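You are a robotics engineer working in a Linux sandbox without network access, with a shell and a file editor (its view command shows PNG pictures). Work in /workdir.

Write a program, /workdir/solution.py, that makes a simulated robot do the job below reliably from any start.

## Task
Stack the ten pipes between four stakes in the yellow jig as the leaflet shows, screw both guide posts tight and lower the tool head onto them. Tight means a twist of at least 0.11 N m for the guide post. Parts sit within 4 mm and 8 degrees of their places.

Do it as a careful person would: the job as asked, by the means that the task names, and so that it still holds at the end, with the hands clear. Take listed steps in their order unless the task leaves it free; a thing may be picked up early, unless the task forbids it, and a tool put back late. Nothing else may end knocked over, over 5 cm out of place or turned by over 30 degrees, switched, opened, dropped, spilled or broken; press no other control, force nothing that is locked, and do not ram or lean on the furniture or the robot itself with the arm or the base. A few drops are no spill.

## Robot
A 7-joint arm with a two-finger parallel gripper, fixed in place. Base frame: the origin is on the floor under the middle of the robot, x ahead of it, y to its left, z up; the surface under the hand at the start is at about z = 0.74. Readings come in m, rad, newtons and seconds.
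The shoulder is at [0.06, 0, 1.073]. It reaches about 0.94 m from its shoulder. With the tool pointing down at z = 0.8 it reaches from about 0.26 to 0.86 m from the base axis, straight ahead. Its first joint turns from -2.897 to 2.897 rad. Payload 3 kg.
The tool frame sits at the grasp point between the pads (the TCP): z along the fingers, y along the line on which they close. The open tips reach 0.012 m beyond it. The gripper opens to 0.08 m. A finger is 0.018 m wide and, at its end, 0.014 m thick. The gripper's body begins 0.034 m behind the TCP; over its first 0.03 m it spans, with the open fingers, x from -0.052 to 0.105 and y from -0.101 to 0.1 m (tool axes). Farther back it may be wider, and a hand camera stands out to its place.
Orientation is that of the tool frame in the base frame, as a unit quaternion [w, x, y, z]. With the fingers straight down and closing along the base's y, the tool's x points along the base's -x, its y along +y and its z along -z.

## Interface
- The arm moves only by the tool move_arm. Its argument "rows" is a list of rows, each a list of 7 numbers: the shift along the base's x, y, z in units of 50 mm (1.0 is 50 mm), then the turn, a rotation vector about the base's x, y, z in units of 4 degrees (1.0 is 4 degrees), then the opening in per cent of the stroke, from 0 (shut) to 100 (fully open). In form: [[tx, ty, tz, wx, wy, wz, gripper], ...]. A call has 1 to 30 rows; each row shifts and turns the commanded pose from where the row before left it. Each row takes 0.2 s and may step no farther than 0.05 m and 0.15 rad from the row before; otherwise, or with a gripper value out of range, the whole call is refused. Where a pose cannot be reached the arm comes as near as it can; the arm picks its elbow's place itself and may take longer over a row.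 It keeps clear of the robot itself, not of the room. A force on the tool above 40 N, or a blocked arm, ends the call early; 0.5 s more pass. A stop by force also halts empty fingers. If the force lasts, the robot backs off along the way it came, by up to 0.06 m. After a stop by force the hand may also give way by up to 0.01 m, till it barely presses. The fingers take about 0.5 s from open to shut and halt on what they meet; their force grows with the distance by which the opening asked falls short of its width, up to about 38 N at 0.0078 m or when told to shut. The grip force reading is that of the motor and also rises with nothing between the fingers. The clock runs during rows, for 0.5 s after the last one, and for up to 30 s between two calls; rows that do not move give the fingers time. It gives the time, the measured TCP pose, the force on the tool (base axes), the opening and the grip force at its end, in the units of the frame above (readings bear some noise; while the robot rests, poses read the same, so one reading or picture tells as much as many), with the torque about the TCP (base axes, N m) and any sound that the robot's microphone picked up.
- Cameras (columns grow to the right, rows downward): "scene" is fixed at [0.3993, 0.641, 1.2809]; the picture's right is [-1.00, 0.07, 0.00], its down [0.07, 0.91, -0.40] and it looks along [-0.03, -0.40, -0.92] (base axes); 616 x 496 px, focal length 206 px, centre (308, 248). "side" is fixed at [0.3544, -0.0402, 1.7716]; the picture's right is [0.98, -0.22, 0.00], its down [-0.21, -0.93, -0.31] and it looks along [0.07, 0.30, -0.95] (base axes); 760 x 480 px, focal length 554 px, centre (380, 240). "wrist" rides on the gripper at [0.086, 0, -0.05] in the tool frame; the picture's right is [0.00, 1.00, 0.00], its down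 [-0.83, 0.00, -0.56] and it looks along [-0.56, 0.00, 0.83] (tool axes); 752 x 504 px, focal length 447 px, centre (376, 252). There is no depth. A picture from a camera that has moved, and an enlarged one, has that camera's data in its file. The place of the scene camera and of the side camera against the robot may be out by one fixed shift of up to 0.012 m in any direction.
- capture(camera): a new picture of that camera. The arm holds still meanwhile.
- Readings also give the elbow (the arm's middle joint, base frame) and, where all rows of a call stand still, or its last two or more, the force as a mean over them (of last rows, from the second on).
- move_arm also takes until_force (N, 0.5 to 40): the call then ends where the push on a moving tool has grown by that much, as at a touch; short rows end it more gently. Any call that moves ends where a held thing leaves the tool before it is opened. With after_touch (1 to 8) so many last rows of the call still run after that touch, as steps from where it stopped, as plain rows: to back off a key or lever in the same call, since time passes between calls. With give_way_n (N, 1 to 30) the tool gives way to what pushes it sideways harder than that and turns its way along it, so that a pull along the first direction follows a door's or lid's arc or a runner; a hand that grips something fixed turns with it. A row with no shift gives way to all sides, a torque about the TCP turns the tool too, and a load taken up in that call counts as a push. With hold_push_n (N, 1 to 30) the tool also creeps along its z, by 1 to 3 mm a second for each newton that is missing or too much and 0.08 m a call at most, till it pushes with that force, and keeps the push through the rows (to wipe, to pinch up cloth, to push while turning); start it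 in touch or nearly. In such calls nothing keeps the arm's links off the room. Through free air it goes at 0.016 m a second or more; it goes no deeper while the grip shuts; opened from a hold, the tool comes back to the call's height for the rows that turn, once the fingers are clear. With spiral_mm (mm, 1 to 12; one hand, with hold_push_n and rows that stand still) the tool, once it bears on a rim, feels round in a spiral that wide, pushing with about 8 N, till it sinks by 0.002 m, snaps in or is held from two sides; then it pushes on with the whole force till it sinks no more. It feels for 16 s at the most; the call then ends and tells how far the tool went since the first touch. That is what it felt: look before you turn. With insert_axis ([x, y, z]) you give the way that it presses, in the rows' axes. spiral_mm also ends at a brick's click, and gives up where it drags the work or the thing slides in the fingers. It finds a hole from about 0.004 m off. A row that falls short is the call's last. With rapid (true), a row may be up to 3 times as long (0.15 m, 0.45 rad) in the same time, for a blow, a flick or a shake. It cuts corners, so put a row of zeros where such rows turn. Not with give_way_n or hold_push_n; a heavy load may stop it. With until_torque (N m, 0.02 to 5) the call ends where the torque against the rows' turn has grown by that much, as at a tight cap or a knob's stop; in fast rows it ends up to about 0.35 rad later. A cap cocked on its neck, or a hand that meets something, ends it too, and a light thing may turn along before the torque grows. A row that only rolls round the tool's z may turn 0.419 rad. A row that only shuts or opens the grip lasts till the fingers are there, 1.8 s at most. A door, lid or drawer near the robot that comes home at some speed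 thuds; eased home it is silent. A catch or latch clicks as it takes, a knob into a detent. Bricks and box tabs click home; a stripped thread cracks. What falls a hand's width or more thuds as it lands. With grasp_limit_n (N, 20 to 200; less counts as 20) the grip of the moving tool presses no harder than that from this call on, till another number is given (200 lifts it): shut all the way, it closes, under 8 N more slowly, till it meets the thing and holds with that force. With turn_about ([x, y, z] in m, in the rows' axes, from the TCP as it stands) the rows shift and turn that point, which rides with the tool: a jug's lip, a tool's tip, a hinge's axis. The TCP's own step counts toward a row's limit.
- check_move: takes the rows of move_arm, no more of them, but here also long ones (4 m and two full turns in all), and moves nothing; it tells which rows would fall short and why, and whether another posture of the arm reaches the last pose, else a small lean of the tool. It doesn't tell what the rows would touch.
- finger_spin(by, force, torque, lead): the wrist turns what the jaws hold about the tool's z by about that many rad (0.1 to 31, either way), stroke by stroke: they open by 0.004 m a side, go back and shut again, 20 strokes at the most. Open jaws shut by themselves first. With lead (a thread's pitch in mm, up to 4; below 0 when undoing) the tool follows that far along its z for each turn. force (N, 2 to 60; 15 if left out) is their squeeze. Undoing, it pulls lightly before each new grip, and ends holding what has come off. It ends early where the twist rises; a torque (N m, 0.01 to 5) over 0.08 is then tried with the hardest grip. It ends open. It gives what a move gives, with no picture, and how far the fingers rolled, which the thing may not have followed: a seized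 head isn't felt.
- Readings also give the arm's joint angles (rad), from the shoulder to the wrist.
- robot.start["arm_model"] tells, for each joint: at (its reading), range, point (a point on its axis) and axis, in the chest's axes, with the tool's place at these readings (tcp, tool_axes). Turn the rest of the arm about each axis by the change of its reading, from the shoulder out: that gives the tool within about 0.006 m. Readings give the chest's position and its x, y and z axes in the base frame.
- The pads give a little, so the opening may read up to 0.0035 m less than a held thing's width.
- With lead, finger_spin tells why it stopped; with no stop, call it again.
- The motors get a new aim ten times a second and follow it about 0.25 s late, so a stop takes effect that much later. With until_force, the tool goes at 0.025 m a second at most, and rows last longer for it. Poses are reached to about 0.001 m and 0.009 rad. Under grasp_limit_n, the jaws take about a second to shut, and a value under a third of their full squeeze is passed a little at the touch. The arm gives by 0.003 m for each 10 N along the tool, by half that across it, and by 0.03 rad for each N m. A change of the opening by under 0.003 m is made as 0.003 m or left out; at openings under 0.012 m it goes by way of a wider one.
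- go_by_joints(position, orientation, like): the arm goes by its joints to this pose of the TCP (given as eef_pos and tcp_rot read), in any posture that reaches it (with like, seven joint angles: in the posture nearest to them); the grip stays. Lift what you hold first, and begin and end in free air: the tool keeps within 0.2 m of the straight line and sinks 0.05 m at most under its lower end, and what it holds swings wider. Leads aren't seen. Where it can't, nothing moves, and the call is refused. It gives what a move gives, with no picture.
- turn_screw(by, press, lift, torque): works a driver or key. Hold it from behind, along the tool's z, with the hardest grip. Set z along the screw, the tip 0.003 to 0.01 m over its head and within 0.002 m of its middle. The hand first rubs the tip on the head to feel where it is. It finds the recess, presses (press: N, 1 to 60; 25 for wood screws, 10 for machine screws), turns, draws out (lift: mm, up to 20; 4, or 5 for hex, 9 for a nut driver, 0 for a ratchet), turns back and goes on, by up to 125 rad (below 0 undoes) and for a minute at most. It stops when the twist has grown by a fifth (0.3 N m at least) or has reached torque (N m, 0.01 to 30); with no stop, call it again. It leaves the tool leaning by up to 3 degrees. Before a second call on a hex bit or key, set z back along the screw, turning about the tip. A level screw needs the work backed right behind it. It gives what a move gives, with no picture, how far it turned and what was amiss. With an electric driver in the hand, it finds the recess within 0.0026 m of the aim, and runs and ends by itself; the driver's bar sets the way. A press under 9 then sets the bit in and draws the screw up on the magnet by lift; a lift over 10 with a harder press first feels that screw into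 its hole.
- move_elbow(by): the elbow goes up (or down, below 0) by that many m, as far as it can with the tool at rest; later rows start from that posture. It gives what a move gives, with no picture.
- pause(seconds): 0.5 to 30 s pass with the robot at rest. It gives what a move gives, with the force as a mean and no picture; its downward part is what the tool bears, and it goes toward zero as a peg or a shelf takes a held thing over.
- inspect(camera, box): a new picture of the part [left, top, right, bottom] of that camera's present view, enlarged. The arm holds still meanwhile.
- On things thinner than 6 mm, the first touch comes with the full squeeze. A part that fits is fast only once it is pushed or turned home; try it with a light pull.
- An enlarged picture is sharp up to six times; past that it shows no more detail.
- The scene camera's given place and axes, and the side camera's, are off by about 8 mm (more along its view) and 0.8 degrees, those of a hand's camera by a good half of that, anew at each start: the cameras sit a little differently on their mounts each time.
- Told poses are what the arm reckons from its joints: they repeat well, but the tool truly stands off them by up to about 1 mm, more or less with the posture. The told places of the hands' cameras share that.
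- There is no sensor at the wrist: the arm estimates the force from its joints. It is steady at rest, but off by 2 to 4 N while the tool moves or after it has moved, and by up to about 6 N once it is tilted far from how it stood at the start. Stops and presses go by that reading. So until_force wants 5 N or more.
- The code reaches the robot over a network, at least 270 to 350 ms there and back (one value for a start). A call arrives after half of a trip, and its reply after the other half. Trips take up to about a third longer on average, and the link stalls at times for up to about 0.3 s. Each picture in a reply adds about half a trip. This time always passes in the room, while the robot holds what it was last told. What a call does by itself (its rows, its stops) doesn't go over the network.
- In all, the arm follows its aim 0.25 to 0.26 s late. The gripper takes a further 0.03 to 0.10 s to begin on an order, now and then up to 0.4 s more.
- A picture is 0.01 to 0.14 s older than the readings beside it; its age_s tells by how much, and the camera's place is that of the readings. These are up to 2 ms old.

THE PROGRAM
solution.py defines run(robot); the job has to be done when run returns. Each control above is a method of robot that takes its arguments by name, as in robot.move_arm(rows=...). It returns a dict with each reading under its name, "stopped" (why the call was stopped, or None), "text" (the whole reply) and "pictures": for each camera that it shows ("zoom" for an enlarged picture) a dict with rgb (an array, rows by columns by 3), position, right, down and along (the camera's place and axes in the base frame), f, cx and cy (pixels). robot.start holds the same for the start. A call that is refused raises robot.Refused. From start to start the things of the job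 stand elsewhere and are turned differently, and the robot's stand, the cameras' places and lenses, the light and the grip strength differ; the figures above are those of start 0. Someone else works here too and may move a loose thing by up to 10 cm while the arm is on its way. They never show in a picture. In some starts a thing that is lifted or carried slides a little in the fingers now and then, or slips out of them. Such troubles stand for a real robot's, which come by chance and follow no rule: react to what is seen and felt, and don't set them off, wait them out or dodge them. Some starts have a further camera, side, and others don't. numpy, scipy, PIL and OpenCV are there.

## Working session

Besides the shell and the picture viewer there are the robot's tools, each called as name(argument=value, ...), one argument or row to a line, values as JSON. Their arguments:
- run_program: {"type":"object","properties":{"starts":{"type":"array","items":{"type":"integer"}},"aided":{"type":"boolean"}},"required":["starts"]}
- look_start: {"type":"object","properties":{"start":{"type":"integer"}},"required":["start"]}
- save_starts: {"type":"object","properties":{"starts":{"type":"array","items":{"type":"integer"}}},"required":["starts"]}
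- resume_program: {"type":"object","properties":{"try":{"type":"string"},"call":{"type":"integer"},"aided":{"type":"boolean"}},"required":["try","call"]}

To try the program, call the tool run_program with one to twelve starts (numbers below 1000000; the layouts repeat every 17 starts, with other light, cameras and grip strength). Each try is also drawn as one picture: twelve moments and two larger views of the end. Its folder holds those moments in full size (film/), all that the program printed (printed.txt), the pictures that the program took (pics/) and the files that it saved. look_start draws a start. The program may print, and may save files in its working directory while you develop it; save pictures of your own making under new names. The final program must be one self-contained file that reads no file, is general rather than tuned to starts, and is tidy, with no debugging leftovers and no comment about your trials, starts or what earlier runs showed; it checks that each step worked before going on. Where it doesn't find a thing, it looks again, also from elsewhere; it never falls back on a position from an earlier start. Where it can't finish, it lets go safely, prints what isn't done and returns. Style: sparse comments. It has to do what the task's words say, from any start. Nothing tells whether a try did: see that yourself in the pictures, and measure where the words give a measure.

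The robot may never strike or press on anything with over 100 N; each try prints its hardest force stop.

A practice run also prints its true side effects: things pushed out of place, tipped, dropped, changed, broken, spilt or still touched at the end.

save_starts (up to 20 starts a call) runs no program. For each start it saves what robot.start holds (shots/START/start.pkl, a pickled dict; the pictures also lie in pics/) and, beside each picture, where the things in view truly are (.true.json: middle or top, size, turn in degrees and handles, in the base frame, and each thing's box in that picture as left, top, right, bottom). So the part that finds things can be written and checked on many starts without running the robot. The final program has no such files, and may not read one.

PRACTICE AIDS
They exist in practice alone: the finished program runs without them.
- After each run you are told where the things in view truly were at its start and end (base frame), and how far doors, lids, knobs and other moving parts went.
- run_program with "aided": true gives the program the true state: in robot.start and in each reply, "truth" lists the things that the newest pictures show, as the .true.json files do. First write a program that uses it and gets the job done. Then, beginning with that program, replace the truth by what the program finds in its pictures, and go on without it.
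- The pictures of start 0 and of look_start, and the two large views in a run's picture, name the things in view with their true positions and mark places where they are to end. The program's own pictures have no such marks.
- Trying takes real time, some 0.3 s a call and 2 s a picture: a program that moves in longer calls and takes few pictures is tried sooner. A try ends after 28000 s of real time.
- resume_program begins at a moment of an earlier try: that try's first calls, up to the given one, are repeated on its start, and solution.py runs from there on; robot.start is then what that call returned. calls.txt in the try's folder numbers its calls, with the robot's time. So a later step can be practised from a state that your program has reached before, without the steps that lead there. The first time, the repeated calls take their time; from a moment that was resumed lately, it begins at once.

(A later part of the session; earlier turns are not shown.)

```bash
cd /workdir && cat src/f_job.py
```

```text
# ---------------------------------------------------------------- the job

TALLEST = TABLE + 0.235
TIGHT_ENOUGH, TIGHTER = 0.135, (0.17, 0.21)
THREAD = 18


class Job:
    def __init__(self, robot):
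        self.arm, self.bench = Arm(robot), None
        self.tight, self.sighted, self.misses = set(), set(), []
        self.pushes, self.nudges, self.searches = Counter(), Counter(), Counter()
        self.load = self.hold = self.in_hand = None

    # ------------------------------------------------------------ getting about

    def travel(self, goal, floor=TABLE + 0.09):
        """Goes up, across at the lowest clear height, and down to the goal."""
        start, things = self.arm.aim, self.bench.things(self.load) if self.bench else []
        points = hand_points(round(max(self.arm.opening, self.arm.reading["width"]), 3))[0]
        if self.load:
            skin = placed(self.in_hand, self.load.kind.skin)
            points = np.r_[points, skin, skin - self.load.kind.sag * start[2, :3]]
        lowest = max(start[2, 3], goal[2, 3])
        for height in steps(lowest, max(lowest, 1.25), 0.015):
            legs = way(start, goal, height)
            swept = placed(np.r_[legs[0][-1:], legs[1]], points)
            if swept[..., 2].min() > floor and gaps(swept, things, cap=0.02).min() > 0.013:
                break
        self.arm.follow(np.concatenate(legs))

    def view_of(self, target, yaw, slant, distance):
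        """Looks at a point from about that side and slant, with the hand above all that can stand on the bench."""
        turn, lean, far = grid(yaw * np.array([1, 0.75, 0.5]), slant + steps(-8, 32, 8), (0, 0.04, 0.08)).T
        bearing = np.arctan2(target[1], target[0] - SHOULDER[0])
        tools = pose(target, np.outer(bearing + turn * DEG, Z)) @ DOWN @ pose(turn=np.outer(26 - lean, DEG * Y))
        tools = tools @ pose(np.outer(distance + far, (np.sin(26 * DEG), 0, -np.cos(26 * DEG))) - (0.086, 0, -0.05))
        costs = strain(tools) + abs(turn - yaw) / 30 + abs(lean - slant) / 12 + 15 * far
        points, things = hand_points(0.08)[0], self.bench.things() if self.bench else []
        for k in np.argsort(costs)[:np.isfinite(costs).sum()]:
            hand = placed(tools[k], points)
            if hand[:, 2].min() > TALLEST and gaps(hand, things).min() > 0.02:
                self.travel(tools[k], TALLEST)
                self.arm.unwind()
                return [self.arm.look()]
        return []

    def views_around(self, target, distance):
        yaws = (-75, 0, 75) if polar(self.arm.aim)[5] + MIDDLE_YAW < 0 else (75, 0, -75)
        return [view for yaw in yaws for view in self.view_of(target, yaw, 24, distance)]

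    # ------------------------------------------------------------ finding things

    def set_up(self):
        """Finds the jig, learns the hand camera's errors from it, and finds the parts."""
        guess = find_jig([View(picture, Camera()) for picture in self.arm.robot.start["pictures"].values()])
        sweep = [SHOULDER * X + (0.55 * np.cos(a), 0.55 * np.sin(a), TABLE) for a in np.array([45, 20, 70, -10, -45]) * DEG]
        for target in ([] if guess is None else [origin(guess)]) + sweep:
            if self.calibrate(target):
                break
        else:
            raise Trouble("the yellow jig wasn't found")
        self.survey([self.bench.point(x, 0) for x in (0.31, -0.31)], self.jig_views)
        self.bench.note_holders()

    def calibrate(self, target):
        camera = self.arm.camera = Camera()
        views = self.view_of(target, 0, 16, 0.46)
        guess = find_jig(views)
        if guess is None:
            return False
        paint = views[0].rgb[views[0].tints[..., YELLOW] > 128]
        camera.light = (np.median(paint, 0) / PAINT).astype(np.float32)
        views = self.views_around(origin(guess), 0.35) + self.view_of(origin(guess), -30, 42, 0.4)
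        jig = Thing(JIG, guess)
        for reaches in ((24, 16, 10, 6), (4, 3, 2, 2, 2)):
            score = align(views, jig, np.array([0.02, 0.02, 0.0003, 0, 0, 0.1]), jig.pose, (), reaches, calibrate=True)
        if score > 0.4:
            self.bench, self.jig_views = Bench(jig), views
        return score > 0.4

    def survey(self, targets, views=()):
        """Looks from all sides at these points, and then elsewhere until every part is accounted for."""
        bench, views = self.bench, list(views)
        elsewhere = [bench.point(x, y) for y in (-0.05, 0.1, -0.2) for x in (0, 0.3, -0.3, 0.5, -0.5)]
        for k, target in enumerate([*targets, *sorted(elsewhere[:5], key=lambda p: np.linalg.norm(p - targets[0])),
                                    *elsewhere[5:]]):
            views += self.views_around(np.r_[target[:2], TABLE + 0.06], 0.44)
            if k + 1 >= len(targets):
                self.take_stock(views)
                views = views[-3:]
                if not any(bench.missing(kind) for kind in KINDS):
                    return
        if not bench.parts:
            raise Trouble("no parts were found")

    def take_stock(self, views):
        """Forgets the parts that aren't where they were, and searches the pictures for all that are missing."""
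        bench = self.bench
        for part in list(bench.parts):
            seeing = [view for view in views if view.shows(view.pixels(origin(part.pose)), 30)]
            if len(seeing) > 1 and not (part in bench.seated() and bench.covering(part, bench.parts)):
                seen = Thing(part.shape, part.pose, part.kind)
                score = align(seeing, seen, spread(0.002, 1), seen.pose, bench.things(part))
                if score < part.kind.sure * (0.4 if part in bench.seated() else 0.85):
                    bench.parts.remove(part)
                elif part not in bench.seated():
                    part.pose = grounded(seen, bench.fixtures).pose
        for kind in KINDS:
            if bench.missing(kind):
                bench.parts += search(views, kind, bench.missing(kind), bench.frame, (0.62, 0.26), bench.things())
        bench.match()

    def confirm(self, part, sigma):
        """Refines a part's pose by one picture from where the hand is; it has to be there."""
        score = align([self.arm.look()], part, sigma, pose(origin(part.pose)), self.bench.things(part))
        if score < part.kind.likely:
            raise self.doubt(part, f"a {part.kind.name} isn't where it should be")

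    def doubt(self, part, why):
        """Forgets where the part is, so that it is looked for afresh."""
        self.bench.parts.remove(part)
        return Upset(why)

    # ------------------------------------------------------------ handling

    def plan(self, part, goals, by_way_of=(), movable=()):
        """The first hop that takes the part toward one of the goals, or None; movable parts may be in its way."""
        bench, arm, source = self.bench, self.arm, self.bench.source(part)
        if source is None or not goals or (bench.covering(part, bench.loose()) and not movable):
            return None
        stops = [bench.stop(part, source, False, movable), *(bench.stop(part, spot) for spot in by_way_of),
                 *(bench.stop(part, spot, True, movable) for spot in goals)]
        for tool in self.misses:
            stops[0].avoid(tool, 2)
        for _ in range(40):
            hop = cheapest(stops, len(goals))
            if hop is None:
                break
            stop, g = hop
            (start, take), (goal, leave) = stops[0].best(g), stop.best(g)
            there = [*self.waypoints(arm.aim, backed(take, HOVER)), take]
            if not arm.reaches(there):
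                stops[0].avoid(take)
            elif not arm.reaches([*there, *self.waypoints(take, leave), backed(leave, HOVER)]):
                stop.avoid(leave)
            else:
                return Hold(part.kind.grasps[g], source, start, stop.spot, goal)
        return None

    @staticmethod
    def waypoints(start, goal):
        up, across, down = way(start, goal, max(start[2, 3], goal[2, 3], TABLE + 0.16) + 0.03)
        return [up[-1], *(some[-1] for some in np.array_split(across, min(4, len(across)))), down[-1]]

    def approach(self, part, grasp):
        """Brings the open fingers round the part."""
        arm = self.arm
        arm.opening = grasp.opening
        self.travel(backed(part.pose @ grasp.pose, HOVER))
        self.confirm(part, spread(np.array([0.002, 0.002, 0.0005]), np.array([0.2, 0.2, 1])))
        tool = part.pose @ grasp.pose
        arm.move(backed(tool, HOVER - 0.015))
        if arm.feel(tool) > 0.003:
            self.misses.append(tool)
            raise self.doubt(part, "something is in the hand's way")
        if arm.reading["stopped"]:
            arm.move(backed(arm.pose, 0.0012))

    def pick(self, part, hold):
        arm, grasp = self.arm, hold.grasp
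        part.pose = hold.start
        self.approach(part, grasp)
        width = arm.grip(0)
        if not -0.005 < width - grasp.width < 0.003:
            arm.grip(grasp.opening)
            self.misses.append(arm.pose)
            raise self.doubt(part, f"the {part.kind.name} isn't between the fingers")
        # The pads centre and square the part; it can only be off along them.
        off = np.linalg.inv(arm.pose) @ part.pose @ grasp.pose
        self.in_hand = pose(origin(off) * (1, 0, 1), turn_between(np.eye(4), off) * Y) @ np.linalg.inv(grasp.pose)
        self.load, self.hold = part, hold
        taken = shifted(arm.aim, hold.source.pull)
        if hold.source.pull.any():
            arm.run(arm.line(taken, 0.02), until_force=15)
        arm.move(shifted(taken, (hold.source.depth + 0.015) * Z), 0.015)
        if abs(arm.reading["width"] - width) > 0.002:
            arm.feel(taken)
            self.load = None
            raise self.doubt(part, f"the {part.kind.name} slid in the fingers")

    def aim_at(self, spot, goal):
        """The tool pose that puts the held part at the goal, from a picture of the part and of the jig."""
        arm, part, jig = self.arm, self.load, Thing(JIG, self.bench.jig.pose)
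        view, part.pose = arm.look(), arm.pose @ self.in_hand
        find_in_hand(view, part, arm.pose, arm.reading["width"])
        self.in_hand = np.linalg.inv(arm.pose) @ part.pose
        if spot in self.bench.seats and part.kind in (STAKE, POST):
            align([view], jig, np.array([0.001, 0.001, 0.0002, 0, 0, 0.001]), jig.pose, self.bench.parts)
        return jig.pose @ np.linalg.inv(self.bench.jig.pose) @ goal @ np.linalg.inv(self.in_hand)

    def lower(self, spot, goal):
        """Brings the held part down to the goal; returns whether it got there."""
        arm = self.arm
        self.travel(shifted(goal @ np.linalg.inv(self.in_hand), spot.hover * Z))
        for radius in (4, 8) if spot.depth else (0,):
            tool = self.aim_at(spot, goal)
            arm.move(shifted(tool, (spot.depth + 0.012) * Z))
            arm.feel(shifted(tool, -0.005 * Z * spot.touch), 0.003)
            if spot.depth and arm.pose[2, 3] - tool[2, 3] > 0.0022:
                arm.wiggle_down(radius)
            if arm.pose[2, 3] - tool[2, 3] < (spot.depth / 2 or 0.006):
                return True
            arm.move(shifted(arm.pose, (tool[2, 3] + spot.hover - arm.pose[2, 3]) * Z))
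        return False

    def let_go(self, opening):
        self.load = None
        self.arm.grip(opening)
        self.arm.move(backed(self.arm.aim, 0.03), 0.008)
        self.arm.move(backed(self.arm.aim, HOVER - 0.03))

    def carry(self, part, hold):
        spot = hold.spot
        self.pick(part, hold)
        if not self.lower(spot, hold.goal):
            raise Upset(f"the {part.kind.name} doesn't go into its place")
        self.let_go(hold.grasp.width + 0.0047 if spot.snug else hold.grasp.opening)
        part.pose = spot.rest
        if spot.depth:
            self.confirm(part, spread(np.array([0.001, 0.001, 0.004]), 0.3))
        elif spot.snug:
            self.sight_along(spot, part)
        else:
            self.survey([origin(spot.pose)])
        self.bench.match()

    def bring(self, part, goals, by_way_of=()):
        """Moves the part one hop toward one of the goals; returns whether there is a way."""
        hold = self.plan(part, goals, by_way_of)
        if hold:
            self.carry(part, hold)
        return bool(hold)

    def set_aside(self, part):
        k = part.kind.long_axis
        return self.bring(part, [spot for spot in self.bench.rests(part, part.kind.lying[:1])
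                                 if np.linalg.norm(origin(spot.pose) - origin(part.pose)) > 0.03
                                 or abs(axis(spot.pose, k) @ axis(part.pose, k)) < 0.98])

    def make_room(self, part, seat):
        """Clears away one of the loose parts that keep the hand from taking this one to the seat."""
        bench = self.bench
        movable = [other for other in bench.loose() if other is not part]
        hold = self.plan(part, [seat], bench.rests(part, part.kind.lying), movable)
        blockers = bench.covering(part, movable)
        for spot, at in ((hold.source, hold.start), (hold.spot, hold.goal)) if hold else ():
            blockers += spot.blockers(hold.grasp, at @ hold.grasp.pose, movable)
        return any((other.kind is seat.kind and self.bring(other, [seat])) or self.set_aside(other) for other in blockers)

    def push(self, start, end, force):
        arm = self.arm
        arm.opening = 0
        self.travel(backed(start, 0.06))
        if arm.feel(start) > 0.003:
            raise Upset("something is in the hand's way")
        arm.run(arm.line(end, 0.004), until_force=force)
        arm.move(shifted(arm.aim, 0.004 * unit(origin(start) - origin(end))))
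        arm.move(backed(arm.aim, 0.06))

    def nudge(self, part):
        """Pushes a lying part that the fingers can't get round to where there is more room."""
        if part.kind.round and abs(part.pose[2, 2]) < 0.6 and self.nudges[part.kind] < 6:
            for start, end in self.bench.strokes(part):
                if self.arm.reaches([*self.waypoints(self.arm.aim, backed(start, 0.06)), start, end]):
                    self.nudges[part.kind] += 1
                    self.push(start, end, 10)
                    self.bench.parts.remove(part)
                    self.survey([origin(end)])
                    return True
        return False

    def fill(self, seat):
        """Takes one step toward filling the seat; returns whether any was possible."""
        bench = self.bench
        strays = [part for part in bench.loose() if bench.in_the_way(part)]
        if any(part.kind is not seat.kind and self.set_aside(part) for part in strays):
            return True
        parts = [part for part in bench.loose() if part.kind is seat.kind]
        parts.sort(key=lambda part: (part not in strays, part in bench.laid_out, origin(part.pose) @ axis(bench.frame, 1)))
        return any(self.bring(part, [seat]) or self.bring(part, [seat], bench.rests(part, part.kind.lying))
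                   or self.make_room(part, seat) or self.nudge(part) for part in parts[:4])

    def sight_along(self, seat, pipe):
        """Checks from above its end that a pipe lies in its seat, and measures how far along."""
        self.travel(seat.hand_above(-0.1 * Z + 0.03 * X))
        view, pipe.pose = self.arm.look(), seat.rest
        clear = find_mouth(view, pipe, 0.003, 0) > 0.5
        score = align([view], pipe, spread(np.array([0.001, 0.002, 0.0002]), 0.5), pipe.pose, self.bench.things(pipe))
        if not clear or score < 0.3 * PIPE.sure:
            raise self.doubt(pipe, "a pipe isn't in its seat")
        self.sighted.add(pipe)

    def square_up(self, seat):
        """Pushes a pipe that sticks out of the stack home with the shut fingertips; returns whether it could."""
        bench, pipe = self.bench, seat.part
        home = seat.hand_above(-0.011 * Z)
        out = (origin(pipe.pose) - origin(seat.rest)) @ axis(home, 0)
        home, start = (home @ pose(np.sign(out) * beyond * X) for beyond in (0.0785, 0.085 + abs(out)))
        hand = placed(np.array([start, home]), hand_points(0)[0])
        if gaps(hand, bench.things(pipe)).min() < 0.001:
            return any(gaps(hand, [part]).min() < 0.001 and self.set_aside(part) for part in bench.loose())
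        self.push(start, home, 20)
        self.sight_along(seat, pipe)
        return True

    def tighten(self, seat):
        arm, post = self.arm, seat.part
        stop = self.bench.stop(post, Spot(POST, pose(origin(post.pose))), arriving=False)
        stop.settle(0)
        post.pose = stop.best(0)[0]
        self.approach(post, POST.grasps[0])
        rolled = 0.0
        for _ in range(4):
            tight, turn = arm.twist(30, TIGHT_ENOUGH)
            rolled += turn
            if tight:
                break
        # A weak grip slips before the higher twists, and then has given all it can.
        for torque in TIGHTER:
            if not arm.twist(1, torque)[0]:
                break
        self.let_go(POST.grasps[0].opening)
        post.pose = seat.rest
        self.confirm(post, spread(np.array([0.001, 0.001, 0.004]), 0.3))
        if not tight or (rolled < 0.8 * THREAD and post.pose[2, 3] > seat.rest[2, 3]):
            raise Upset("a guide post isn't screwed home")
        self.tight.add(seat)

    def free_hand(self):
        """Puts back what the hand still holds, and draws it away."""
        arm = self.arm
        if self.load and arm.reading["width"] > self.hold.grasp.width / 2:
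            back = False
            with suppress(Upset):
                arm.move(shifted(arm.aim, 0.02 * Z))
                back = self.lower(self.hold.source, self.hold.start)
            if not back and arm.reading["width"] > self.hold.grasp.width / 2:
                with suppress(Upset):
                    arm.feel(shifted(arm.aim, (TABLE + 0.02 - arm.aim[2, 3]) * Z))
        if self.load:
            self.bench.parts.remove(self.load)
        self.load = None
        arm.grip(max(arm.opening, arm.reading["width"] + 0.008))
        arm.run(arm.line(backed(arm.aim, 0.05), 0.015), until_force=15)

    def look_afresh(self, seat):
        """Searches anew for the parts of which none could be brought to the seat."""
        bench = self.bench
        self.searches[seat] += 1
        if self.searches[seat] > 2:
            raise Trouble(f"no {seat.kind.name} can be brought to its place")
        parts = [part for part in bench.loose() if part.kind is seat.kind]
        bench.parts = [part for part in bench.parts if part not in parts]
        self.survey([origin(part.pose) for part in parts[:2]] or [origin(seat.pose)])

    def step(self):
        """Does the next thing that is left to do; returns whether there was any."""
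        bench = self.bench
        bench.match()
        self.tight = {seat for seat in self.tight if seat.part}
        for seat in bench.seats:
            if seat.kind is PIPE and seat.part and not bench.covering(seat.part, bench.parts):
                if seat.part not in self.sighted:
                    self.sight_along(seat, seat.part)
                    return True
                if seat.error() > 0.0022 and self.pushes[seat] < 4:
                    self.pushes[seat] += 1
                    if self.square_up(seat):
                        return True
            if seat.part and (seat.kind is not POST or seat in self.tight):
                continue
            if seat.part:
                self.tighten(seat)
            elif not self.fill(seat):
                # A stake that can't be had yet may come free as the pipes go; it still fits in afterwards.
                if seat.kind is STAKE and not all(s.part for s in bench.seats if s.kind is PIPE):
                    continue
                self.look_afresh(seat)
            return True
        return False

    def work(self):
        """Takes step after step, looking the bench over after each upset and once more at the end."""
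        upsets, ready, pending, inspected = 0, False, False, False
        for _ in range(70):
            try:
                if not ready:
                    self.set_up()
                elif pending:
                    self.free_hand()
                    self.survey([origin(self.arm.pose)])
                ready, pending = True, False
                if self.step():
                    inspected = False
                elif inspected:
                    return
                else:
                    self.survey([self.bench.point(0, 0)])
                    inspected = True
            except Upset as error:
                print(f"Looking again: {error}.")
                upsets, pending = upsets + 1, True
                if upsets > 15:
                    break
        raise Trouble("too many steps went wrong")

    def withdraw(self):
        for _ in range(3):
            with suppress(Upset):
                if self.load or self.arm.pose[2, 3] < TALLEST:
                    self.free_hand()
                self.travel(cartesian(np.array([[0.4, polar(self.arm.aim)[1], TALLEST + 0.17, 0, 0, 0]]))[0])
                return
        print("The hand may not be clear of the work.")

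    def left_to_do(self):
        seats = self.bench.seats if self.bench else []
        left = [f"place {count} x {kind.name}" for kind in KINDS
                if (count := kind.count - sum(seat.kind is kind and bool(seat.part) for seat in seats))]
        return left + [f"tighten {count} x guide post" for count in [POST.count - len(self.tight)] if count]


def run(robot):
    job = Job(robot)
    try:
        job.work()
    except (Trouble, robot.Refused) as error:
        print(f"Stopping: {error}.")
    job.withdraw()
    left = job.left_to_do()
    print("Not done: " + ", ".join(left) if left else "Done: the stack is built, the posts are tight, the head is on.")
```

```bash
cd /workdir && cat src/c_vision.py
```

```text
# ---------------------------------------------------------------- vision

PAINT = np.array([1, 0.81, 0.23], np.float32)


def ramp(value, low, high):
    return np.clip((value - low) / (high - low), 0, 1)


def tints(rgb):
    """How well each pixel matches each tint; rgb is balanced so that the jig has the colour PAINT."""
    r, g, b = np.moveaxis(rgb + 0.03, -1, 0)
    light, warm, rosy, sandy = (r + g + b) / 3, np.log(r / b), np.log(r / g), np.log(g / b)
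    purple = rosy - sandy
    return np.stack([
        np.ones_like(r),
        ramp(sandy, 0.55, 0.8) * ramp(rosy, 0.5, 0.36),
        ramp(-warm, 0.42, 0.72) * ramp(b - r, 0.13, 0.25),
        ramp(warm, -0.1, 0) * ramp(warm, 0.45, 0.3) * ramp(light, 0.7, 0.55) * (0.5 + 0.5 * ramp(purple, 0.0, 0.08)),
        ramp(light, 0.36, 0.22) * ramp(warm, 0.62, 0.45) * ramp(warm, -0.12, 0) * ramp(purple, 0.16, 0.08),
        ramp(rosy - np.maximum(sandy, 0), 0.2, 0.45)], -1)


class Camera:
    """What is learnt about a camera: the error of its mount and its gain for each colour."""

    def __init__(self):
        self.mount, self.light = np.zeros(6), np.full(3, 190, np.float32)


class View:
    def __init__(self, picture, camera, rows=None):
        self.camera, self.rgb, self.f = camera, picture["rgb"], picture["f"]
        self.centre = np.array([picture["cx"], picture["cy"]]) - 0.5
        self.size = np.array([self.rgb.shape[1], rows or self.rgb.shape[0]])
        axes = np.stack([picture["right"], picture["down"], picture["along"]], 1)
        self.told = pose(picture["position"], Rotation.from_matrix(axes).as_rotvec())
        smooth = cv2.GaussianBlur(self.rgb.astype(np.float32), (0, 0), 0.7) / camera.light
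        self.colour, self.tints = np.sqrt(smooth + 0.02), (255 * tints(smooth)).astype(np.uint8)

    @property
    def pose(self):
        return self.told @ pose(self.camera.mount[:3], self.camera.mount[3:])

    def pixels(self, points):
        local = placed(np.linalg.inv(self.pose), points)
        return local[..., :2] * self.f / np.maximum(local[..., 2:], 1e-3) + self.centre

    def shows(self, pixels, margin=2):
        return ((pixels > margin) & (pixels < self.size - 1 - margin)).all(-1)

    def on_level(self, pixels, z):
        T = self.pose
        rays = rotated(T, np.c_[(pixels - self.centre) / self.f, np.ones(len(pixels))])
        return origin(T) + rays * (z - T[2, 3]) / np.minimum(rays[:, 2:], -1e-3)

    def colours(self, pixels):
        return cv2.remap(self.colour, pixels.astype(np.float32), None, cv2.INTER_LINEAR, None, cv2.BORDER_REPLICATE)

    def matches(self, pixels, tint):
        nearest = np.clip(np.rint(pixels), 0, self.size - 1).astype(int)
        return self.tints[nearest[..., 1], nearest[..., 0], tint] / 255


def in_sight(view, thing, others):
    """Which of the thing's edge points the picture can show."""
    eye = origin(view.pose)
    points, _, weight, _, _ = thing.shape.outline(thing.pose, eye)
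    keep = (weight > 0) & view.shows(view.pixels(points))
    way = 0.003 + 0.17 * np.linspace(0, 1, 36)[:, None] ** 1.5
    lines = points[keep, None] + unit(eye - points[keep])[:, None] * way
    keep[keep] = np.min([t.distance(lines, 0.0).min(1) for t in (thing, *others)], 0) > -4e-4
    return keep


def agreement(views, shape, poses, reach, picks=None):
    """For each pose, up to 1: how well the pictures show the shape's colours, and its edges within reach."""
    total, count = 0, 8
    for view, pick in zip(views, picks or [slice(None, None, min(len(shape.edges) // 40, 7) | 1)] * len(views)):
        if not view.shows(view.pixels(origin(poses)), -150).any():
            continue
        points, normal, weight, rim, tint = shape.outline(poses, origin(view.pose), pick)
        if not len(tint):
            continue
        pixels = view.pixels(points)
        across = view.pixels(points + normal * max(reach, 1e-4)) - pixels
        across += unit(across) * np.maximum(2.5 - np.linalg.norm(across, axis=-1, keepdims=True), 0)
        along = across[..., ::-1] * (1, -1)
        over, beside = (np.tanh(np.linalg.norm(view.colours(pixels + way) - view.colours(pixels - way), axis=-1) / 0.12)
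                        for way in (across, along))
        inner, outer = view.matches(pixels - across, tint), view.matches(pixels + across, tint)
        match = np.where(rim, inner * (1 - 0.3 * outer * (tint != PLAIN)), np.maximum(inner, outer))
        weight = weight * view.shows(pixels - across)
        total = total + (weight * match * (over - 0.8 * beside + 0.15 * (tint != PLAIN))).sum(1)
        count = count + weight.sum(1)
    return total / count + np.zeros(len(poses))


def settle(views, thing, sigma, frame, widest=0.005):
    """Moves the thing, by a random search, to the pose nearby that agrees best with the pictures."""
    rng, start = np.random.default_rng(0), np.linalg.inv(frame) @ thing.pose
    mean, spread = np.zeros(6), np.diag(np.square(sigma))
    for reach in np.geomspace(widest, 0.0015, 8):
        tries = np.r_[[mean], rng.multivariate_normal(mean, spread, 160)]
        scores = agreement(views, thing.shape, frame @ pose(tries[:, :3], tries[:, 3:]) @ start, reach)
        best = tries[np.argsort(-scores)[:16]]
        mean, spread = best.mean(0), 0.3 * spread + 0.7 * np.cov(best.T)
    thing.pose = frame @ pose(mean[:3], mean[3:]) @ start


def edge_offsets(view, shape, T, reach, keep):
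    """How far outward of each edge point the picture has its edge, in pixels (or 0.5 mm, if that is more)."""
    points, normal, weight, rim, tint = shape.outline(T, origin(view.pose), keep)
    scale = np.minimum(view.f / np.linalg.norm(points - origin(view.pose), axis=1), 2000)
    s = steps(-reach - 1.5, reach + 1.5, 0.5)
    pixels = view.pixels(points[:, None] + normal[:, None] * (s / scale[:, None])[..., None])
    colour, match = view.colours(pixels), view.matches(pixels, tint[:, None])
    slope = np.linalg.norm(colour[:, 2:] - colour[:, :-2], axis=-1)
    before, at, after = slope[:, 1:-3], slope[:, 2:-2], slope[:, 3:-1]
    tinted = np.where((rim & (tint != PLAIN))[:, None], match[:, :-6] * (1 - 0.7 * match[:, 6:]), 1)
    merit = (at >= before) * (at > after) * np.sqrt(at) * (0.15 + tinted) * np.exp(-0.5 * (s[3:-3] / reach) ** 2)
    k = np.arange(len(points)), merit.argmax(1)
    offset = s[3:-3][k[1]] + 0.25 * (before[k] - after[k]) / np.minimum(before[k] - 2 * at[k] + after[k], -1e-6)
    found = (merit[k] > 0) & (at[k] > 0.02)
    weight = weight * view.shows(pixels[:, len(s) // 2]) * min(1, 30 / len(points))
    return points, normal * scale[:, None], rim, np.where(found, offset, 99.0), weight


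def align(views, thing, sigma, frame, others=(), reaches=(6, 4, 3, 2), calibrate=False):
    """Fits the thing's edges to the pictures, with calibrate the camera's mount too, and returns the agreement.

    sigma says how far it may shift along and turn about the frame's axes. Its outline may look a bit thin or fat."""
    start, camera = np.linalg.inv(frame) @ thing.pose, views[0].camera
    prior = 1 / np.maximum(np.r_[sigma, np.repeat([0.006, 0.012], 3) * calibrate, 1], 1e-7) ** 2
    x, keeps = np.zeros(13), [in_sight(view, thing, others) for view in views]
    if not np.any(keeps):
        return 0.0
    for reach in reaches:
        rows = []
        for view, keep in zip(views, keeps):
            if keep.any():
                points, normal, rim, offset, weight = edge_offsets(view, thing.shape, thing.pose, reach, keep)
                own, cameras = (np.c_[normal @ F[:3, :3], np.cross(points - origin(F), normal) @ F[:3, :3]]
                                for F in (frame, view.pose))
                rows.append(np.c_[own, -cameras, rim, offset - rim * x[12], weight])
        rows = np.concatenate(rows)
        J, offset, weight, step = rows[:, :13], rows[:, 13], rows[:, 14], np.zeros(13)
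        for spread in np.geomspace(reach, max(0.7, reach / 5), 6):
            w = weight / (1 + ((offset - J @ step) / spread) ** 2) ** 2
            step = np.linalg.solve(J.T * w @ J + np.diag(prior), J.T @ (w * offset) - prior * x)
        x += step
        thing.pose = frame @ pose(x[:3], x[3:6]) @ start
        camera.mount = camera.mount + step[6:12] * calibrate
    return agreement(views, thing.shape, thing.pose[None], 0.002, keeps)[0]


def spread(shift, turn):
    return np.r_[shift * np.ones(3), turn * np.ones(3) * DEG]


def grounded(part, others):
    """Puts a stake that has been fitted a little into the table, or the jig's plate, flat on it."""
    under = np.array([[*origin(part.pose)[:2], TABLE + 0.001]])
    floor = TABLE + BEVEL.high[2] * any(other.shape is BEVEL and other.distance(under) < 0 for other in others)
    if part.kind is STAKE and part.pose[2, 3] < floor + 0.0068:
        level = turned(part.pose, swing(axis(part.pose), axis(part.pose) * (1, 1, 0)))
        part.pose = shifted(level, (floor + 0.006 - part.pose[2, 3]) * Z)
    return part


def socket_of(part):
    return Thing(SOCKET, pose((*placed(part.pose, part.shape.low * Z)[:2], TABLE)))


def askew(T):
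    """Parts mostly stand or lie level: this much agreement is taken off for a slant."""
    return 0.2 * abs(T[..., 2, 2]) * np.hypot(T[..., 0, 2], T[..., 1, 2])


def fit_at(views, kind, seed, others):
    """The best fit of a part of this kind about the seed point, and its agreement."""
    headings = pose((*seed[:2], TABLE), np.outer(steps(5, 360, 5), DEG * Z))
    guesses = np.concatenate([shifted(kind.guesses, seed), *(headings @ lying for lying in kind.lying)])
    scores = agreement(views, kind.shape, guesses, kind.reach) - askew(guesses)
    scores[placed(guesses, kind.core)[..., 2].min(1) < TABLE - 0.03] = -1
    fits = []
    while len(fits) < 3 and all(score < kind.sure + 0.1 for score, _ in fits):
        guess = guesses[scores.argmax()]
        in_line = abs(axis(guesses, kind.long_axis) @ axis(guess, kind.long_axis)) > 0.95
        scores[in_line & (axis(guesses) @ axis(guess) > 0.8)] = -1
        part, lean, hiding = Thing(kind.shape, guess, kind), 3, others
        settle(views, part, spread(np.array([kind.reach, kind.reach, kind.slide]), kind.wobble), guess, kind.reach)
        if kind is STAKE and abs(part.pose[2, 2]) > 0.94:
            # Its foot is hidden in a socket.
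            part.pose = pose((*origin(part.pose)[:2], TABLE + 0.045))
            lean, hiding = 0.3, [*others, socket_of(part)]
        score = align(views, part, spread(0.004, lean), part.pose, hiding, (8, 5, 3, 2)) - askew(part.pose)
        core = placed(grounded(part, others).pose, kind.core)
        free = core[:, 2].min() > TABLE and all(np.mean(o.distance(core) < 0) < 0.2 for o in others if o.kind)
        fits.append((score * free, part))
    return max(fits, key=lambda fit: fit[0])


def clues(views, kind, points, known):
    """How much each point looks, in all pictures, like the middle of a part of this kind that isn't known yet."""
    total, count = np.zeros(len(points)), np.full(len(points), 0.5)
    for view in views:
        mask = view.tints[..., kind.tint].astype(np.float32) / 255
        for thing in known:
            if thing.kind and thing.kind.round and view.shows(view.pixels(origin(thing.pose)), -150):
                cv2.fillConvexPoly(mask, cv2.convexHull(view.pixels(placed(thing.pose, thing.kind.skin)).astype(int)), 0)
        size = int(0.6 * kind.girth * view.f * -view.pose[2, 2] / (view.pose[2, 3] - TABLE - 0.04)) | 1
        middles = cv2.blur(mask, (size, size))
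        middles = cv2.blur(middles, (size, size)) - 0.6 * cv2.blur(middles, (5 * size, 5 * size))
        pixels = view.pixels(points)
        shown = view.shows(pixels)
        column, row = np.rint(pixels[shown]).astype(int).T
        total[shown] += np.sqrt(np.maximum(middles[row, column], 0))
        count += shown
    return total / count * (count > 2)


def search(views, kind, wanted, frame, half, others):
    """Finds up to so many parts of a kind in a box of the bench."""
    cell = max(0.004, kind.girth / 6)
    points = placed(frame, grid(*(steps(-h, h, cell) for h in half), steps(kind.girth / 2, 0.2, cell)))
    found, votes = [], None
    for _ in range(2 * wanted + 8):
        known = [*others, *(part for _, part in found)]
        if votes is None:
            votes = clues(views, kind, points, known)
        points, votes = points[votes > 0.25], votes[votes > 0.25]
        if not len(points) or sum(score > kind.sure + 0.05 for score, _ in found) >= wanted:
            break
        near = np.linalg.norm(points - points[votes.argmax()], axis=1) < 0.7 * kind.girth
        score, part = fit_at(views, kind, np.average(points[near], 0, votes[near] ** 4), known)
        votes[near] = 0
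        if score > kind.sure:
            found.append((score, part))
            points, votes = points[votes > 0], None
    return [part for _, part in sorted(found, key=lambda fit: -fit[0])[:wanted]]


def find_mouth(view, pipe, aside, up):
    """Shifts a pipe to where its near end shows best as a bright ring round a dark bore; returns how well, up to 1."""
    along = axis(pipe.pose)
    offsets = grid(steps(-0.02, 0.02, 0.0004), steps(-aside, aside, 0.001), steps(-up, up, 0.001))
    shifts = offsets @ np.array([along, unit(np.cross(Z, along)), Z])
    poses, around = shifted(pipe.pose, shifts), axis(SPINS[:24], 0)
    end = np.sign(along @ (origin(view.pose) - origin(pipe.pose))) * PIPE.shape.high[2] * Z
    pixels = [view.pixels(placed(poses, end + radius * around)) for radius in (0.0148, 0.0115, 0.007)]
    ring, lip, bore = (np.log(view.colours(p).sum(-1)) for p in pixels)
    scores = (np.tanh((ring - np.maximum(lip, bore)) / 0.2) * view.shows(pixels[0])).mean(1) - 15 * abs(offsets[:, 2])
    pipe.pose = shifted(pipe.pose, np.average(shifts, 0, np.exp((scores - scores.max()) / 0.03)))
    return scores.max()


def find_in_hand(view, part, tool, width):
    """Fits a held part, which may have slid along the pads, to the picture."""
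    def pinched(poses):
        pads = placed(tool, grid((-0.008, 0, 0.008), (width / 2, -width / 2), steps(-0.008, 0.011, 0.004)))
        return abs(part.shape.distance(placed(np.linalg.inv(poses), pads)).min(-1) + 0.0004) < 0.002

    seen = Thing(part.shape, part.pose)
    if part.kind is PIPE and find_mouth(view, seen, 0.001, 0.005) > 0.6:
        part.pose = seen.pose
        return
    slide, fall = grid(steps(-0.01, 0.01, 0.0005), steps(0, 0.04, 0.001)).T
    poses = shifted(part.pose, np.outer(slide, axis(tool, 0)) - np.outer(fall, Z))
    ends = abs(part.shape.outline(part.pose, origin(view.pose))[1] @ axis(tool, 1)) < 0.8
    scores = agreement([view], part.shape, poses, 0.001, [in_sight(view, part, ()) & ends])
    # One picture can hardly tell a fall from a slide away from the camera; the likelier of the two is taken.
    unlikely = np.where(fall > 0, 0.09 + fall + 30 * abs(slide), 12 * abs(slide))
    part.pose = poses[np.argmax(scores - unlikely + pinched(poses))]
    align([view], part, spread(np.array([0.0007, 0.0007, 0.001]), np.array([0.2, 1.5, 0.2])), tool)


def find_jig(views):
    """The jig's rough pose, from the yellow that the pictures show at the level of its plate, or None."""
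    cell = 0.005
    xs, ys = steps(-0.3, 1.0, cell), steps(-0.9, 0.9, cell)
    points = grid(xs, ys, [TABLE + PLATE])
    yellow = np.zeros(len(points), np.float32)
    for view in views:
        pixels = view.pixels(points)
        yellow = np.maximum(yellow, view.matches(pixels, YELLOW) * view.shows(pixels), dtype=np.float32)
    window, fits = grid(*[steps(-0.2, 0.2, cell)] * 2, [0]), []
    for yaw in steps(0, 177, 3) * DEG:
        beyond = (abs(rotated(pose(turn=-yaw * Z), window)) - JIG.high)[:, :2].max(1)
        template = np.where(beyond < 0, 1, -0.5 * (beyond < 0.03)) / np.sum(beyond < 0)
        match = cv2.filter2D(yellow.reshape(len(xs), -1), -1, template.reshape(81, 81), borderType=cv2.BORDER_CONSTANT)
        fits.append((match.max(), pose(points[match.argmax()], yaw * Z)))
    score, T = max(fits, key=lambda fit: fit[0])
    if score > 0.25:
        return T if axis(T, 1) @ origin(T) > 0 else T @ pose(turn=np.pi * Z)
    return None
```

```bash
cd /workdir && cat build.py ed.py tail.py drops.py offs.py t_cover.py t_case.py show.py; ls runs | tail -50
```

```text
import sys,dev
open('/workdir/solution.py','w').write(dev.source()+''.join(open(f'/workdir/{t}.py').read() for t in sys.argv[1:]))
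def sub(f,a,b,n=1):
    import glob
    f=glob.glob('/workdir/src/'+f+'*')[0] if len(f)==1 else f
    s=open(f).read(); assert a in s,(f,a); open(f,'w').write(s.replace(a,b) if n==0 else s.replace(a,b,n))


# ======== debug tail
import builtins, pickle, time, traceback
_LOG, _PICS, _STATE = [], [], {}
np.set_printoptions(precision=1, suppress=True, linewidth=200)
_U, _V = np.array([1, -1, 0]) / 2 ** .5, np.array([1, 1, 0]) / 2 ** .5
def _log(*a):
    job = _STATE.get('job'); _LOG.append(('%6.1f ' % job.arm.reading['time'] if job else '') + ' '.join(map(str, a)))
def print(*a): _log('PRINT', *a); 'held thing left' in a[0] or 'forced' in a[0] or _STATE.setdefault('said', []).append(' '.join(map(str, a)).replace('Looking again', '')[:50])
def _b(p):
    job = _STATE['job']
    return (placed(np.linalg.inv(job.bench.frame), np.array(p)) if job.bench else np.array(p)) * 1000
def _desc(T):
    q = polar(T); return '%s tilt %.0f yaw %.0f span %.3f' % (_b(origin(T)).round(), np.hypot(q[3], q[4]) / DEG, q[5] / DEG + 45, np.linalg.norm(wrist_of(T)[0]))
def _err(part):
    tr = [np.array(t['centre']) for t in _STATE.get('truth') or [] if part.kind.name in t['name']]
    if not tr: return ''
    e = min(placed(part.pose, (part.shape.low + part.shape.high) / 2) - tr, key=np.linalg.norm)
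    return 'err %s' % (np.array([e @ _U, e @ _V, e[2]]) * 1000)
def _wrap(cls, name, after=None, before=None):
    f = getattr(cls, name) if cls else globals()[name]
    def g(*a, **k):
        if before: before(*a, **k)
        t = time.process_time(); r = f(*a, **k); _STATE['dt'] = time.process_time() - t
        if after: after(r, *a, **k)
        return r
    if cls: setattr(cls, name, g)
    else: globals()[name] = g
def _look(self):
    r = self.robot.capture(camera='wrist'); _STATE['truth'] = r.get('truth'); p = dict(r['pictures']['wrist'])
    _PICS.append(dict(t=self.reading['time'], pic={**p, 'rgb': cv2.imencode('.jpg', p['rgb'], [1, 97])[1]}, truth=r.get('truth'), tool=self.pose,
                      mount=self.camera.mount, light=self.camera.light))
    return View(p, self.camera, rows=380)
Arm.look = _look
def _order(r, self, control, **k):
    x = self.reading; _STATE['q'] = np.maximum(_STATE.get('q', 0), np.abs(x['joint angles']))
    if r and 'left the tool' in r: _STATE.setdefault('said', []).append('LOST %s at %s' % (_STATE['job'].load and _STATE['job'].load.kind.name, _b(origin(self.pose)).round()))
    if r or control != 'move_arm' or len(k) > 1 or 'short' in x['text'].split('truth')[0] or 'out of reach' in x['text']:
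        _log('  ', control, {a: b for a, b in k.items() if a != 'rows'}, 'z %.4f' % x['eef_pos'][2], 'F', x['contact_force'], 'Tz', x['ft_torque'][2], 'w', x['width'], (r or '').replace('the force on the tool changed by as much as was asked', 'TOUCH').split(';')[0][:110],
             [l[:150] for l in x['text'].split('\n') if not l.startswith(('joints allow', 'stopped', 'mean force')) and l.split(':')[0] not in ('time', 'eef_pos', 'tcp_rot', 'contact_force', 'ft_torque', 'width', 'gripper_force', 'joint angles', 'elbow', 'chest position', 'chest axes', 'stopped', 'truth')][:4] or '')
_wrap(Arm, 'order', _order)
_wrap(Arm, 'grip', lambda r, s, o: o or _log('   grip', r, s.reading['gripper_force'], np.round(s.reading['joint angles'], 2).tolist()))
_wrap(Arm, 'feel', lambda r, s, *g: _log('   feel short %.1f' % (r * 1000)))
_wrap(Arm, 'reaches', lambda r, s, p: r or _log('   no reach', _desc(p[-1])))
def _aligned(r, views, thing, sigma, frame, *a, **k):
    _STATE.setdefault('first', []).append(r)
    if not _STATE.get('searching'):
        old = _STATE['old']
        _log('   align', thing.kind.name if thing.kind else 'jig/other', len(views), 'pic', len(_PICS) - 1, '%.2f' % r, 'moved', (_b(origin(thing.pose)) - _b(origin(old))), 'turn %.1f' % (np.linalg.norm(turn_between(old, thing.pose)) / DEG), _err(thing) if thing.kind else '')
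        _PICS[-1].setdefault('fits', []).append((thing.kind.name if thing.kind else 'jig', old, thing.pose))
_wrap(None, 'align', _aligned, lambda v, thing, *a, **k: _STATE.update(old=thing.pose))
def _searched(r, views, kind, wanted, *a):
    _STATE['searching'] = False
    _log('search', kind.name, len(r), 'of', wanted, 'views', len(views), 'pic', len(_PICS) - 1, 't %.1f' % _STATE['dt'], _STATE.pop('scores', ''), *['%s %s' % (_b(origin(p.pose)).round(), np.round(rotated(np.linalg.inv(_STATE['job'].bench.frame), axis(p.pose)), 2).tolist()) for p in r if wanted < 4])
    _PICS[-1].setdefault('fits', []).extend((kind.name, p.pose, p.pose) for p in r)
_wrap(None, 'search', _searched, lambda *a: _STATE.update(searching=True))
def _inhand(r, view, part, tool, width):
    _STATE['searching'] = False; old = _STATE['old2']
    _log('   inhand', part.kind.name, 'pic', len(_PICS) - 1, '%.2f' % _STATE['first'][0], 'n', len(_STATE['first']), 'w', width, 'moved', (_b(origin(part.pose)) - _b(origin(old))), 'turn %.1f' % (np.linalg.norm(turn_between(old, part.pose)) / DEG), _err(part))
    _PICS[-1].setdefault('fits', []).append((part.kind.name, old, part.pose))
_wrap(None, 'find_in_hand', _inhand, lambda v, part, *a: _STATE.update(searching=True, old2=part.pose, first=[]))
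_wrap(None, 'find_mouth', lambda r, v, p, *a: _log('   mouth %.2f' % r, 'moved', _b(origin(p.pose)) - _b(origin(_STATE['old3']))) or _STATE.setdefault('first', []).append(r), lambda v, p, *a: _STATE.update(old3=p.pose))
_wrap(Job, 'square_up', lambda r, s, seat: _STATE.setdefault('said', []).append('push %s %.1f' % (r, seat.error() * 1000)), lambda s, seat: _log('SQUARE %.1f' % (seat.error() * 1000)))
_wrap(None, 'fit_at', lambda r, *a: _STATE.setdefault('scores', []).append(round(float(r[0]), 2)))
_wrap(Job, 'plan', lambda r, s, part, goals, via=(), mov=(): _log('PLAN', part.kind.name, len(goals), len(via) + 1000 * len(mov), 't %.1f' % _STATE['dt'], *((_desc(r.start @ r.grasp.pose), '->', _desc(r.goal @ r.grasp.pose), 'g', origin(r.grasp.pose) * 1000) if r else ('none',))))
_wrap(Job, 'tighten', before=lambda s, seat: _log('TIGHTEN'))
_wrap(Job, 'calibrate', lambda r, s, t: _log('CAL', r, s.arm.camera.mount * 1000, s.arm.camera.light, r and np.round(origin(s.bench.frame), 4).tolist()))
_wrap(Job, '__init__', lambda r, s, robot: _STATE.update(job=s))
_run = run
def run(robot):
    _first = robot.start.get('truth')
    try:
        _run(robot)
    except Exception:
        _log(traceback.format_exc()); _STATE.setdefault('said', []).append('CRASH ' + traceback.format_exc()[-200:])
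    job = _STATE['job']
    if job.bench:
        _log('FRAME', np.round(origin(job.bench.frame), 4).tolist())
    if job.bench and _STATE.get('truth') and _first:
        seen = {}
        for c in ('scene', 'wrist'):
            for t in robot.capture(camera=c).get('truth') or []: seen[t['name'], tuple(t['centre'])] = t
        J = np.array([t for t in _first if t['name'] == 'guide post'][0]['centre']) - .4 * _U + .045 * _V
        want = {'pipe': [((n - 1) / 2 - k) * .0387 * _U + (.79 + .0276 * r) * Z for r, n in enumerate((4, 3, 2, 1)) for k in range(n)],
                'stake': [a * _U + b * _V + .789 * Z for a in (.083, -.083) for b in (.045, -.045)], 'post': [a * _U + .862 * Z for a in (.124, -.124)], 'head': [.94 * Z]}
        worst = {}
        for (n, c), t in seen.items():
            k = n.split()[-1]; e = min(np.array(c) - J * (1, 1, 0) - want[k], key=np.linalg.norm)
            _log('END', n, np.array([e @ _U, e @ _V, e[2]]) * 1000, t['yaw'], t['tilt']); worst.setdefault(k, []).append(np.linalg.norm(e) * 1000)
        _STATE.setdefault('said', []).append(' '.join('%d %s %.1f' % (len(v), k, max(v)) for k, v in worst.items()))
    open('log.txt', 'w').write('\n'.join(_LOG)); pickle.dump(_PICS, open('pics.pkl', 'wb'))
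    builtins.print(_STATE.get('said'), _STATE['q'][[0, 2, 4]])
_wrap(Job, 'push', before=lambda s, a, b, f: _log('PUSH', _desc(a), _b(origin(b)) - _b(origin(a))) or f < 15 and _STATE.setdefault('said', []).append('NUDGE'))
# forced drops: the thousands digit of the start picks what is dropped
import os
_S = int(os.getcwd().split('start')[-1]); _rng = np.random.default_rng(_S)
_PLAN = {0: [(STAKE, k) for k in range(4)], 1: [(STAKE, int(_rng.integers(4))), (PIPE, int(_rng.integers(10)))],
         2: [(POST, int(_rng.integers(2))), (HEAD, 0)],
         3: [(PIPE, int(k)) for k in _rng.choice(10, 2, replace=False)],
         4: [(STAKE, int(_rng.integers(4))), (POST, int(_rng.integers(2)))],
         5: [(HEAD, 0)], 6: [(POST, int(_rng.integers(2)))], 7: [(PIPE, int(_rng.integers(10)))], 8: [(STAKE, int(_rng.integers(4)))],
         9: [(STAKE, 0), (STAKE, 1), (STAKE, 2), (STAKE, 3), (POST, 0), (POST, 1)]}[_S // 1000 % 10]
_follow, _lower = Arm.follow, Job.lower
def _lower2(self, spot, goal):
    seats = [s for s in self.bench.seats if s.kind is spot.kind]
    if spot in seats and (spot.kind, seats.index(spot)) in _PLAN and not any(p.kind is STAKE and p is not self.load and abs(p.pose[2, 2]) < .9 for p in self.bench.parts):
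        _PLAN.remove((spot.kind, seats.index(spot))); _STATE['drop'] = _rng.uniform() * 0.85
    return _lower(self, spot, goal)
def _follow2(self, poses):
    f = _STATE.pop('drop', None)
    if f is None: return _follow(self, poses)
    n = max(1, int(f * len(poses))); _follow(self, poses[:n]); job = _STATE['job']
    _log('DROP', job.load.kind.name, '%.2f' % f, _desc(self.aim)); _STATE.setdefault('said', []).append('DROP %s %.2f' % (job.load.kind.name, f))
    self.grip(min(self.reading['width'] + 0.006, 0.08)); self.robot.pause(seconds=1); self.grip(0)
    raise Upset('forced')
Arm.follow, Job.lower = _follow2, _lower2
if _S // 1000 % 10 == 0:
    _step = Job.step
    def _step2(self):
        self.bench.match()
        if all(s.part for s in self.bench.seats[:4]): raise Trouble('stakes in')
        return _step(self)
    Job.step = _step2
# forced axial errors
_aim = Job.aim_at
def _aim_at(self, spot, goal):
    k = self.bench.seats.index(spot) - 4 if spot in self.bench.seats else -1
    d = {0: 0.006, 1: -0.007, 3: -0.005, 4: -0.01, 6: 0.004, 8: 0.012, 9: -0.006}.get(k, 0)
    return shifted(_aim(self, spot, goal), d * _V)
Job.aim_at = _aim_at
"""t_cover.py kind seed n : planner coverage for dropped parts"""
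import sys
from mock import *
kind={'stake':STAKE,'post':POST,'pipe':PIPE}[sys.argv[1]]
def drop(b,part,rng,zone):
    things=b.things(part); low=[t for t in things if t.kind is not PIPE or t in b.seated()]
    while True:
        x,y=rng.uniform(*zone[0]),rng.uniform(*zone[1]); yaw=rng.uniform(0,2*np.pi)
        def rest(x,y):
            best=None
            for tilt in (0,2,-2,4,-4,7,-7,10,-10,14,-14,20,-20):
                T=b.frame@pose((x,y,0),yaw*Z)@pose(turn=(90+tilt)*DEG*Y); sk=placed(T,kind.skin)
                zs=np.arange(.005,.05,.0005); P=sk+zs[:,None,None]*Z
                d=np.min([P[...,2]-TABLE]+[t.distance(P,.001) for t in low if t.reaches_into(P.min((0,1)),P.max((0,1)))],0).min(1)
                ok=np.flatnonzero(d>-2e-4)
                if len(ok) and (best is None or zs[ok[0]]<best[0]): best=zs[ok[0]],shifted(T,zs[ok[0]]*Z)
            return best
        r=rest(x,y)
        if r is None or r[0]>kind.girth/2+.016 or gaps(placed(r[1],kind.skin),things).min()<-.001: continue
        T=r[1]
        if rng.uniform()<.7:
            side=unit(np.cross(Z,axis(T)))*rng.choice((1,-1))
            for d in np.arange(0,rng.uniform(0,.15),.001):
                if gaps(placed(shifted(T,.001*side),kind.skin),things).min()<-4e-4: break
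                T=shifted(T,.001*side)
        return T
for i in (map(int,sys.argv[2].split(",")) if "," in sys.argv[2] else range(int(sys.argv[2]),int(sys.argv[2])+int(sys.argv[3]))):
    rng=np.random.default_rng(i); n=int(rng.integers(17)); job=make(n); job.quiet=True; b=job.bench
    class Stop_(Exception): pass
    seats=[s for s in b.seats if s.kind is kind]; k=int(rng.integers(len(seats)))
    while True:
        b.match()
        if all(s.part for s in b.seats[:b.seats.index(seats[k])]): break
        if kind is POST:
            s=[s for s in b.seats if not s.part][0]; p=[p for p in b.loose() if p.kind is s.kind][0]; p.pose=s.rest
            h=[p for p in b.parts if p.kind is HEAD][0]
            if b.in_the_way(h): h.pose=b.frame@pose((0,-.15,.065),np.pi/2*Z)
        else: job.step()
    job.tight={s for s in b.seats if s.kind is POST and s.part}
    part=sorted([p for p in b.loose() if p.kind is kind],key=lambda p:origin(p.pose)@axis(b.frame,1))[0]
    part.pose=drop(b,part,rng,{STAKE:((-.47,.1),(-.11,.12)),POST:((-.2,.45),(-.1,.12)),PIPE:((-.3,.3),(-.13,.13))}[kind])
    Fi=np.linalg.inv(b.frame); d='%s %s'%((placed(Fi,origin(part.pose))*1e3).round(),(rotated(Fi,axis(part.pose))*100).round())
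    b.laid_out.remove(part); job.hops=[]; job.quiet="," not in sys.argv[2]; t=time.time(); res='ok'; P0=part.pose
    try:
        for _ in range(12):
            b.match()
            if part in b.seated(): break
            s=[s for s in seats if not s.part][0]
            if not job.fill(s): res='FAIL'; break
        else: res='LOOP'
    except (Trouble,Upset) as e: res=str(e)
    print(i,'L',n,k,d,res,''.join(h[0][1].upper() if h[1] else h[0][1] for h in job.hops),'%.0fs'%(time.time()-t),flush=True)
    if res=='FAIL' and ',' in sys.argv[2]:
        mov=[o for o in b.loose() if o is not part]; st=b.stop(part,b.source(part),False,mov); rows=[]
        nm=lambda t:t.kind.name if t.kind else [k for k,v in globals().items() if v is t.shape][0]
        near=[t for t in st.things if np.linalg.norm(origin(t.pose)-origin(part.pose))<.5]
        for g,gr in enumerate(st.grasps):
            pts,room=hand_points(gr.opening)
            for t in np.flatnonzero(np.isfinite(st.costs[g]))[:60]:
                P=placed(st.tools[g,t],pts); d=gaps(P,near,room,.005).min()
                rows.append((d,g,t))
        rows.sort(reverse=True)
        for d,g,t in rows[:3]:
            gr=st.grasps[g]; pts,room=hand_points(gr.opening); tool=st.tools[g,t]; P=placed(st.spot.around(tool),pts)
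            w=min(near,key=lambda o:(o.distance(P,.01)-room).min())
            print('    %.1f'%(d*1e3),gr.width,(origin(gr.pose)*1e3).round(),desc(tool),nm(w),'%.1f'%((w.distance(P,.01)-room).min()*1e3),'cost %.1f'%st.crowding(gr,tool),'arm %.0f'%(gaps(forearm_points(tool),st.things,.06,.1).min()*1e3),[nm(o) for o in st.spot.blockers(gr,tool,mov)])
"""t_case.py layout seated u v z dx dy : can this dropped stake be had?"""
import sys
from mock import *
n,k=map(int,sys.argv[1:3]); u,v,z,dx,dy=map(float,sys.argv[3:8])
job=make(n); job.quiet=True; b=job.bench
for _ in range(k): job.step()
b.match()
part=[p for p in b.loose() if p.kind is STAKE][0]
part.pose=b.frame@pose((u/1e3,v/1e3,z/1e3),np.arctan2(dy,dx)*Z)@pose(turn=np.pi/2*Y)
job.quiet=False; t=time.time()
b.laid_out.remove(part)
while part not in b.seated() and job.fill(b.seats[k]): b.match()
print(part in b.seated(),time.time()-t)
"""show.py run pic[,pic..] [cols] : wrist pictures with the fitted outlines"""
import dev,sys,pickle,glob,cv2,numpy as np
exec(dev.source('abc'))
K={k.name:k.shape for k in KINDS}; K['jig']=JIG
def view_of(p):
    c=Camera(); c.mount,c.light=p['mount'],p['light']
    return View({**p['pic'],'rgb':cv2.imdecode(p['pic']['rgb'],1)},c,380)
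if __name__=='__main__':
    ims=[]
    for a in sys.argv[2:]:
        run,pics=a.split(':'); P=pickle.load(open(glob.glob('/workdir/runs/*'+run)[-1]+'/pics.pkl','rb'))
        for i in map(int,pics.split(',')):
            p=P[i]; im=dev.draw(view_of(p),[Thing(K[n],new) for n,old,new in p.get('fits',[])],k=1)
            cv2.putText(im,f'{run}:{i}',(5,20),0,.6,(0,255,255),2); ims.append(im)
    dev.sheet(ims,int(sys.argv[1]))
017_start328
017_start329
017_start330
018_start9001
018_start9002
018_start9003
018_start9004
018_start9005
018_start9006
018_start9007
018_start9008
018_start9009
018_start9010
019_start0
020_start0
021_start319
021_start323
021_start331
021_start332
021_start333
021_start334
021_start335
021_start336
021_start337
021_start338
021_start339
021_start340
022_start319
023_start323
023_start331
023_start332
023_start333
023_start334
023_start335
023_start336
023_start337
023_start338
023_start339
023_start340
023_start341
024_start10001
024_start10002
025_start10003
025_start10004
025_start10005
025_start10006
025_start10007
025_start10008
025_start10009
025_start10010
```

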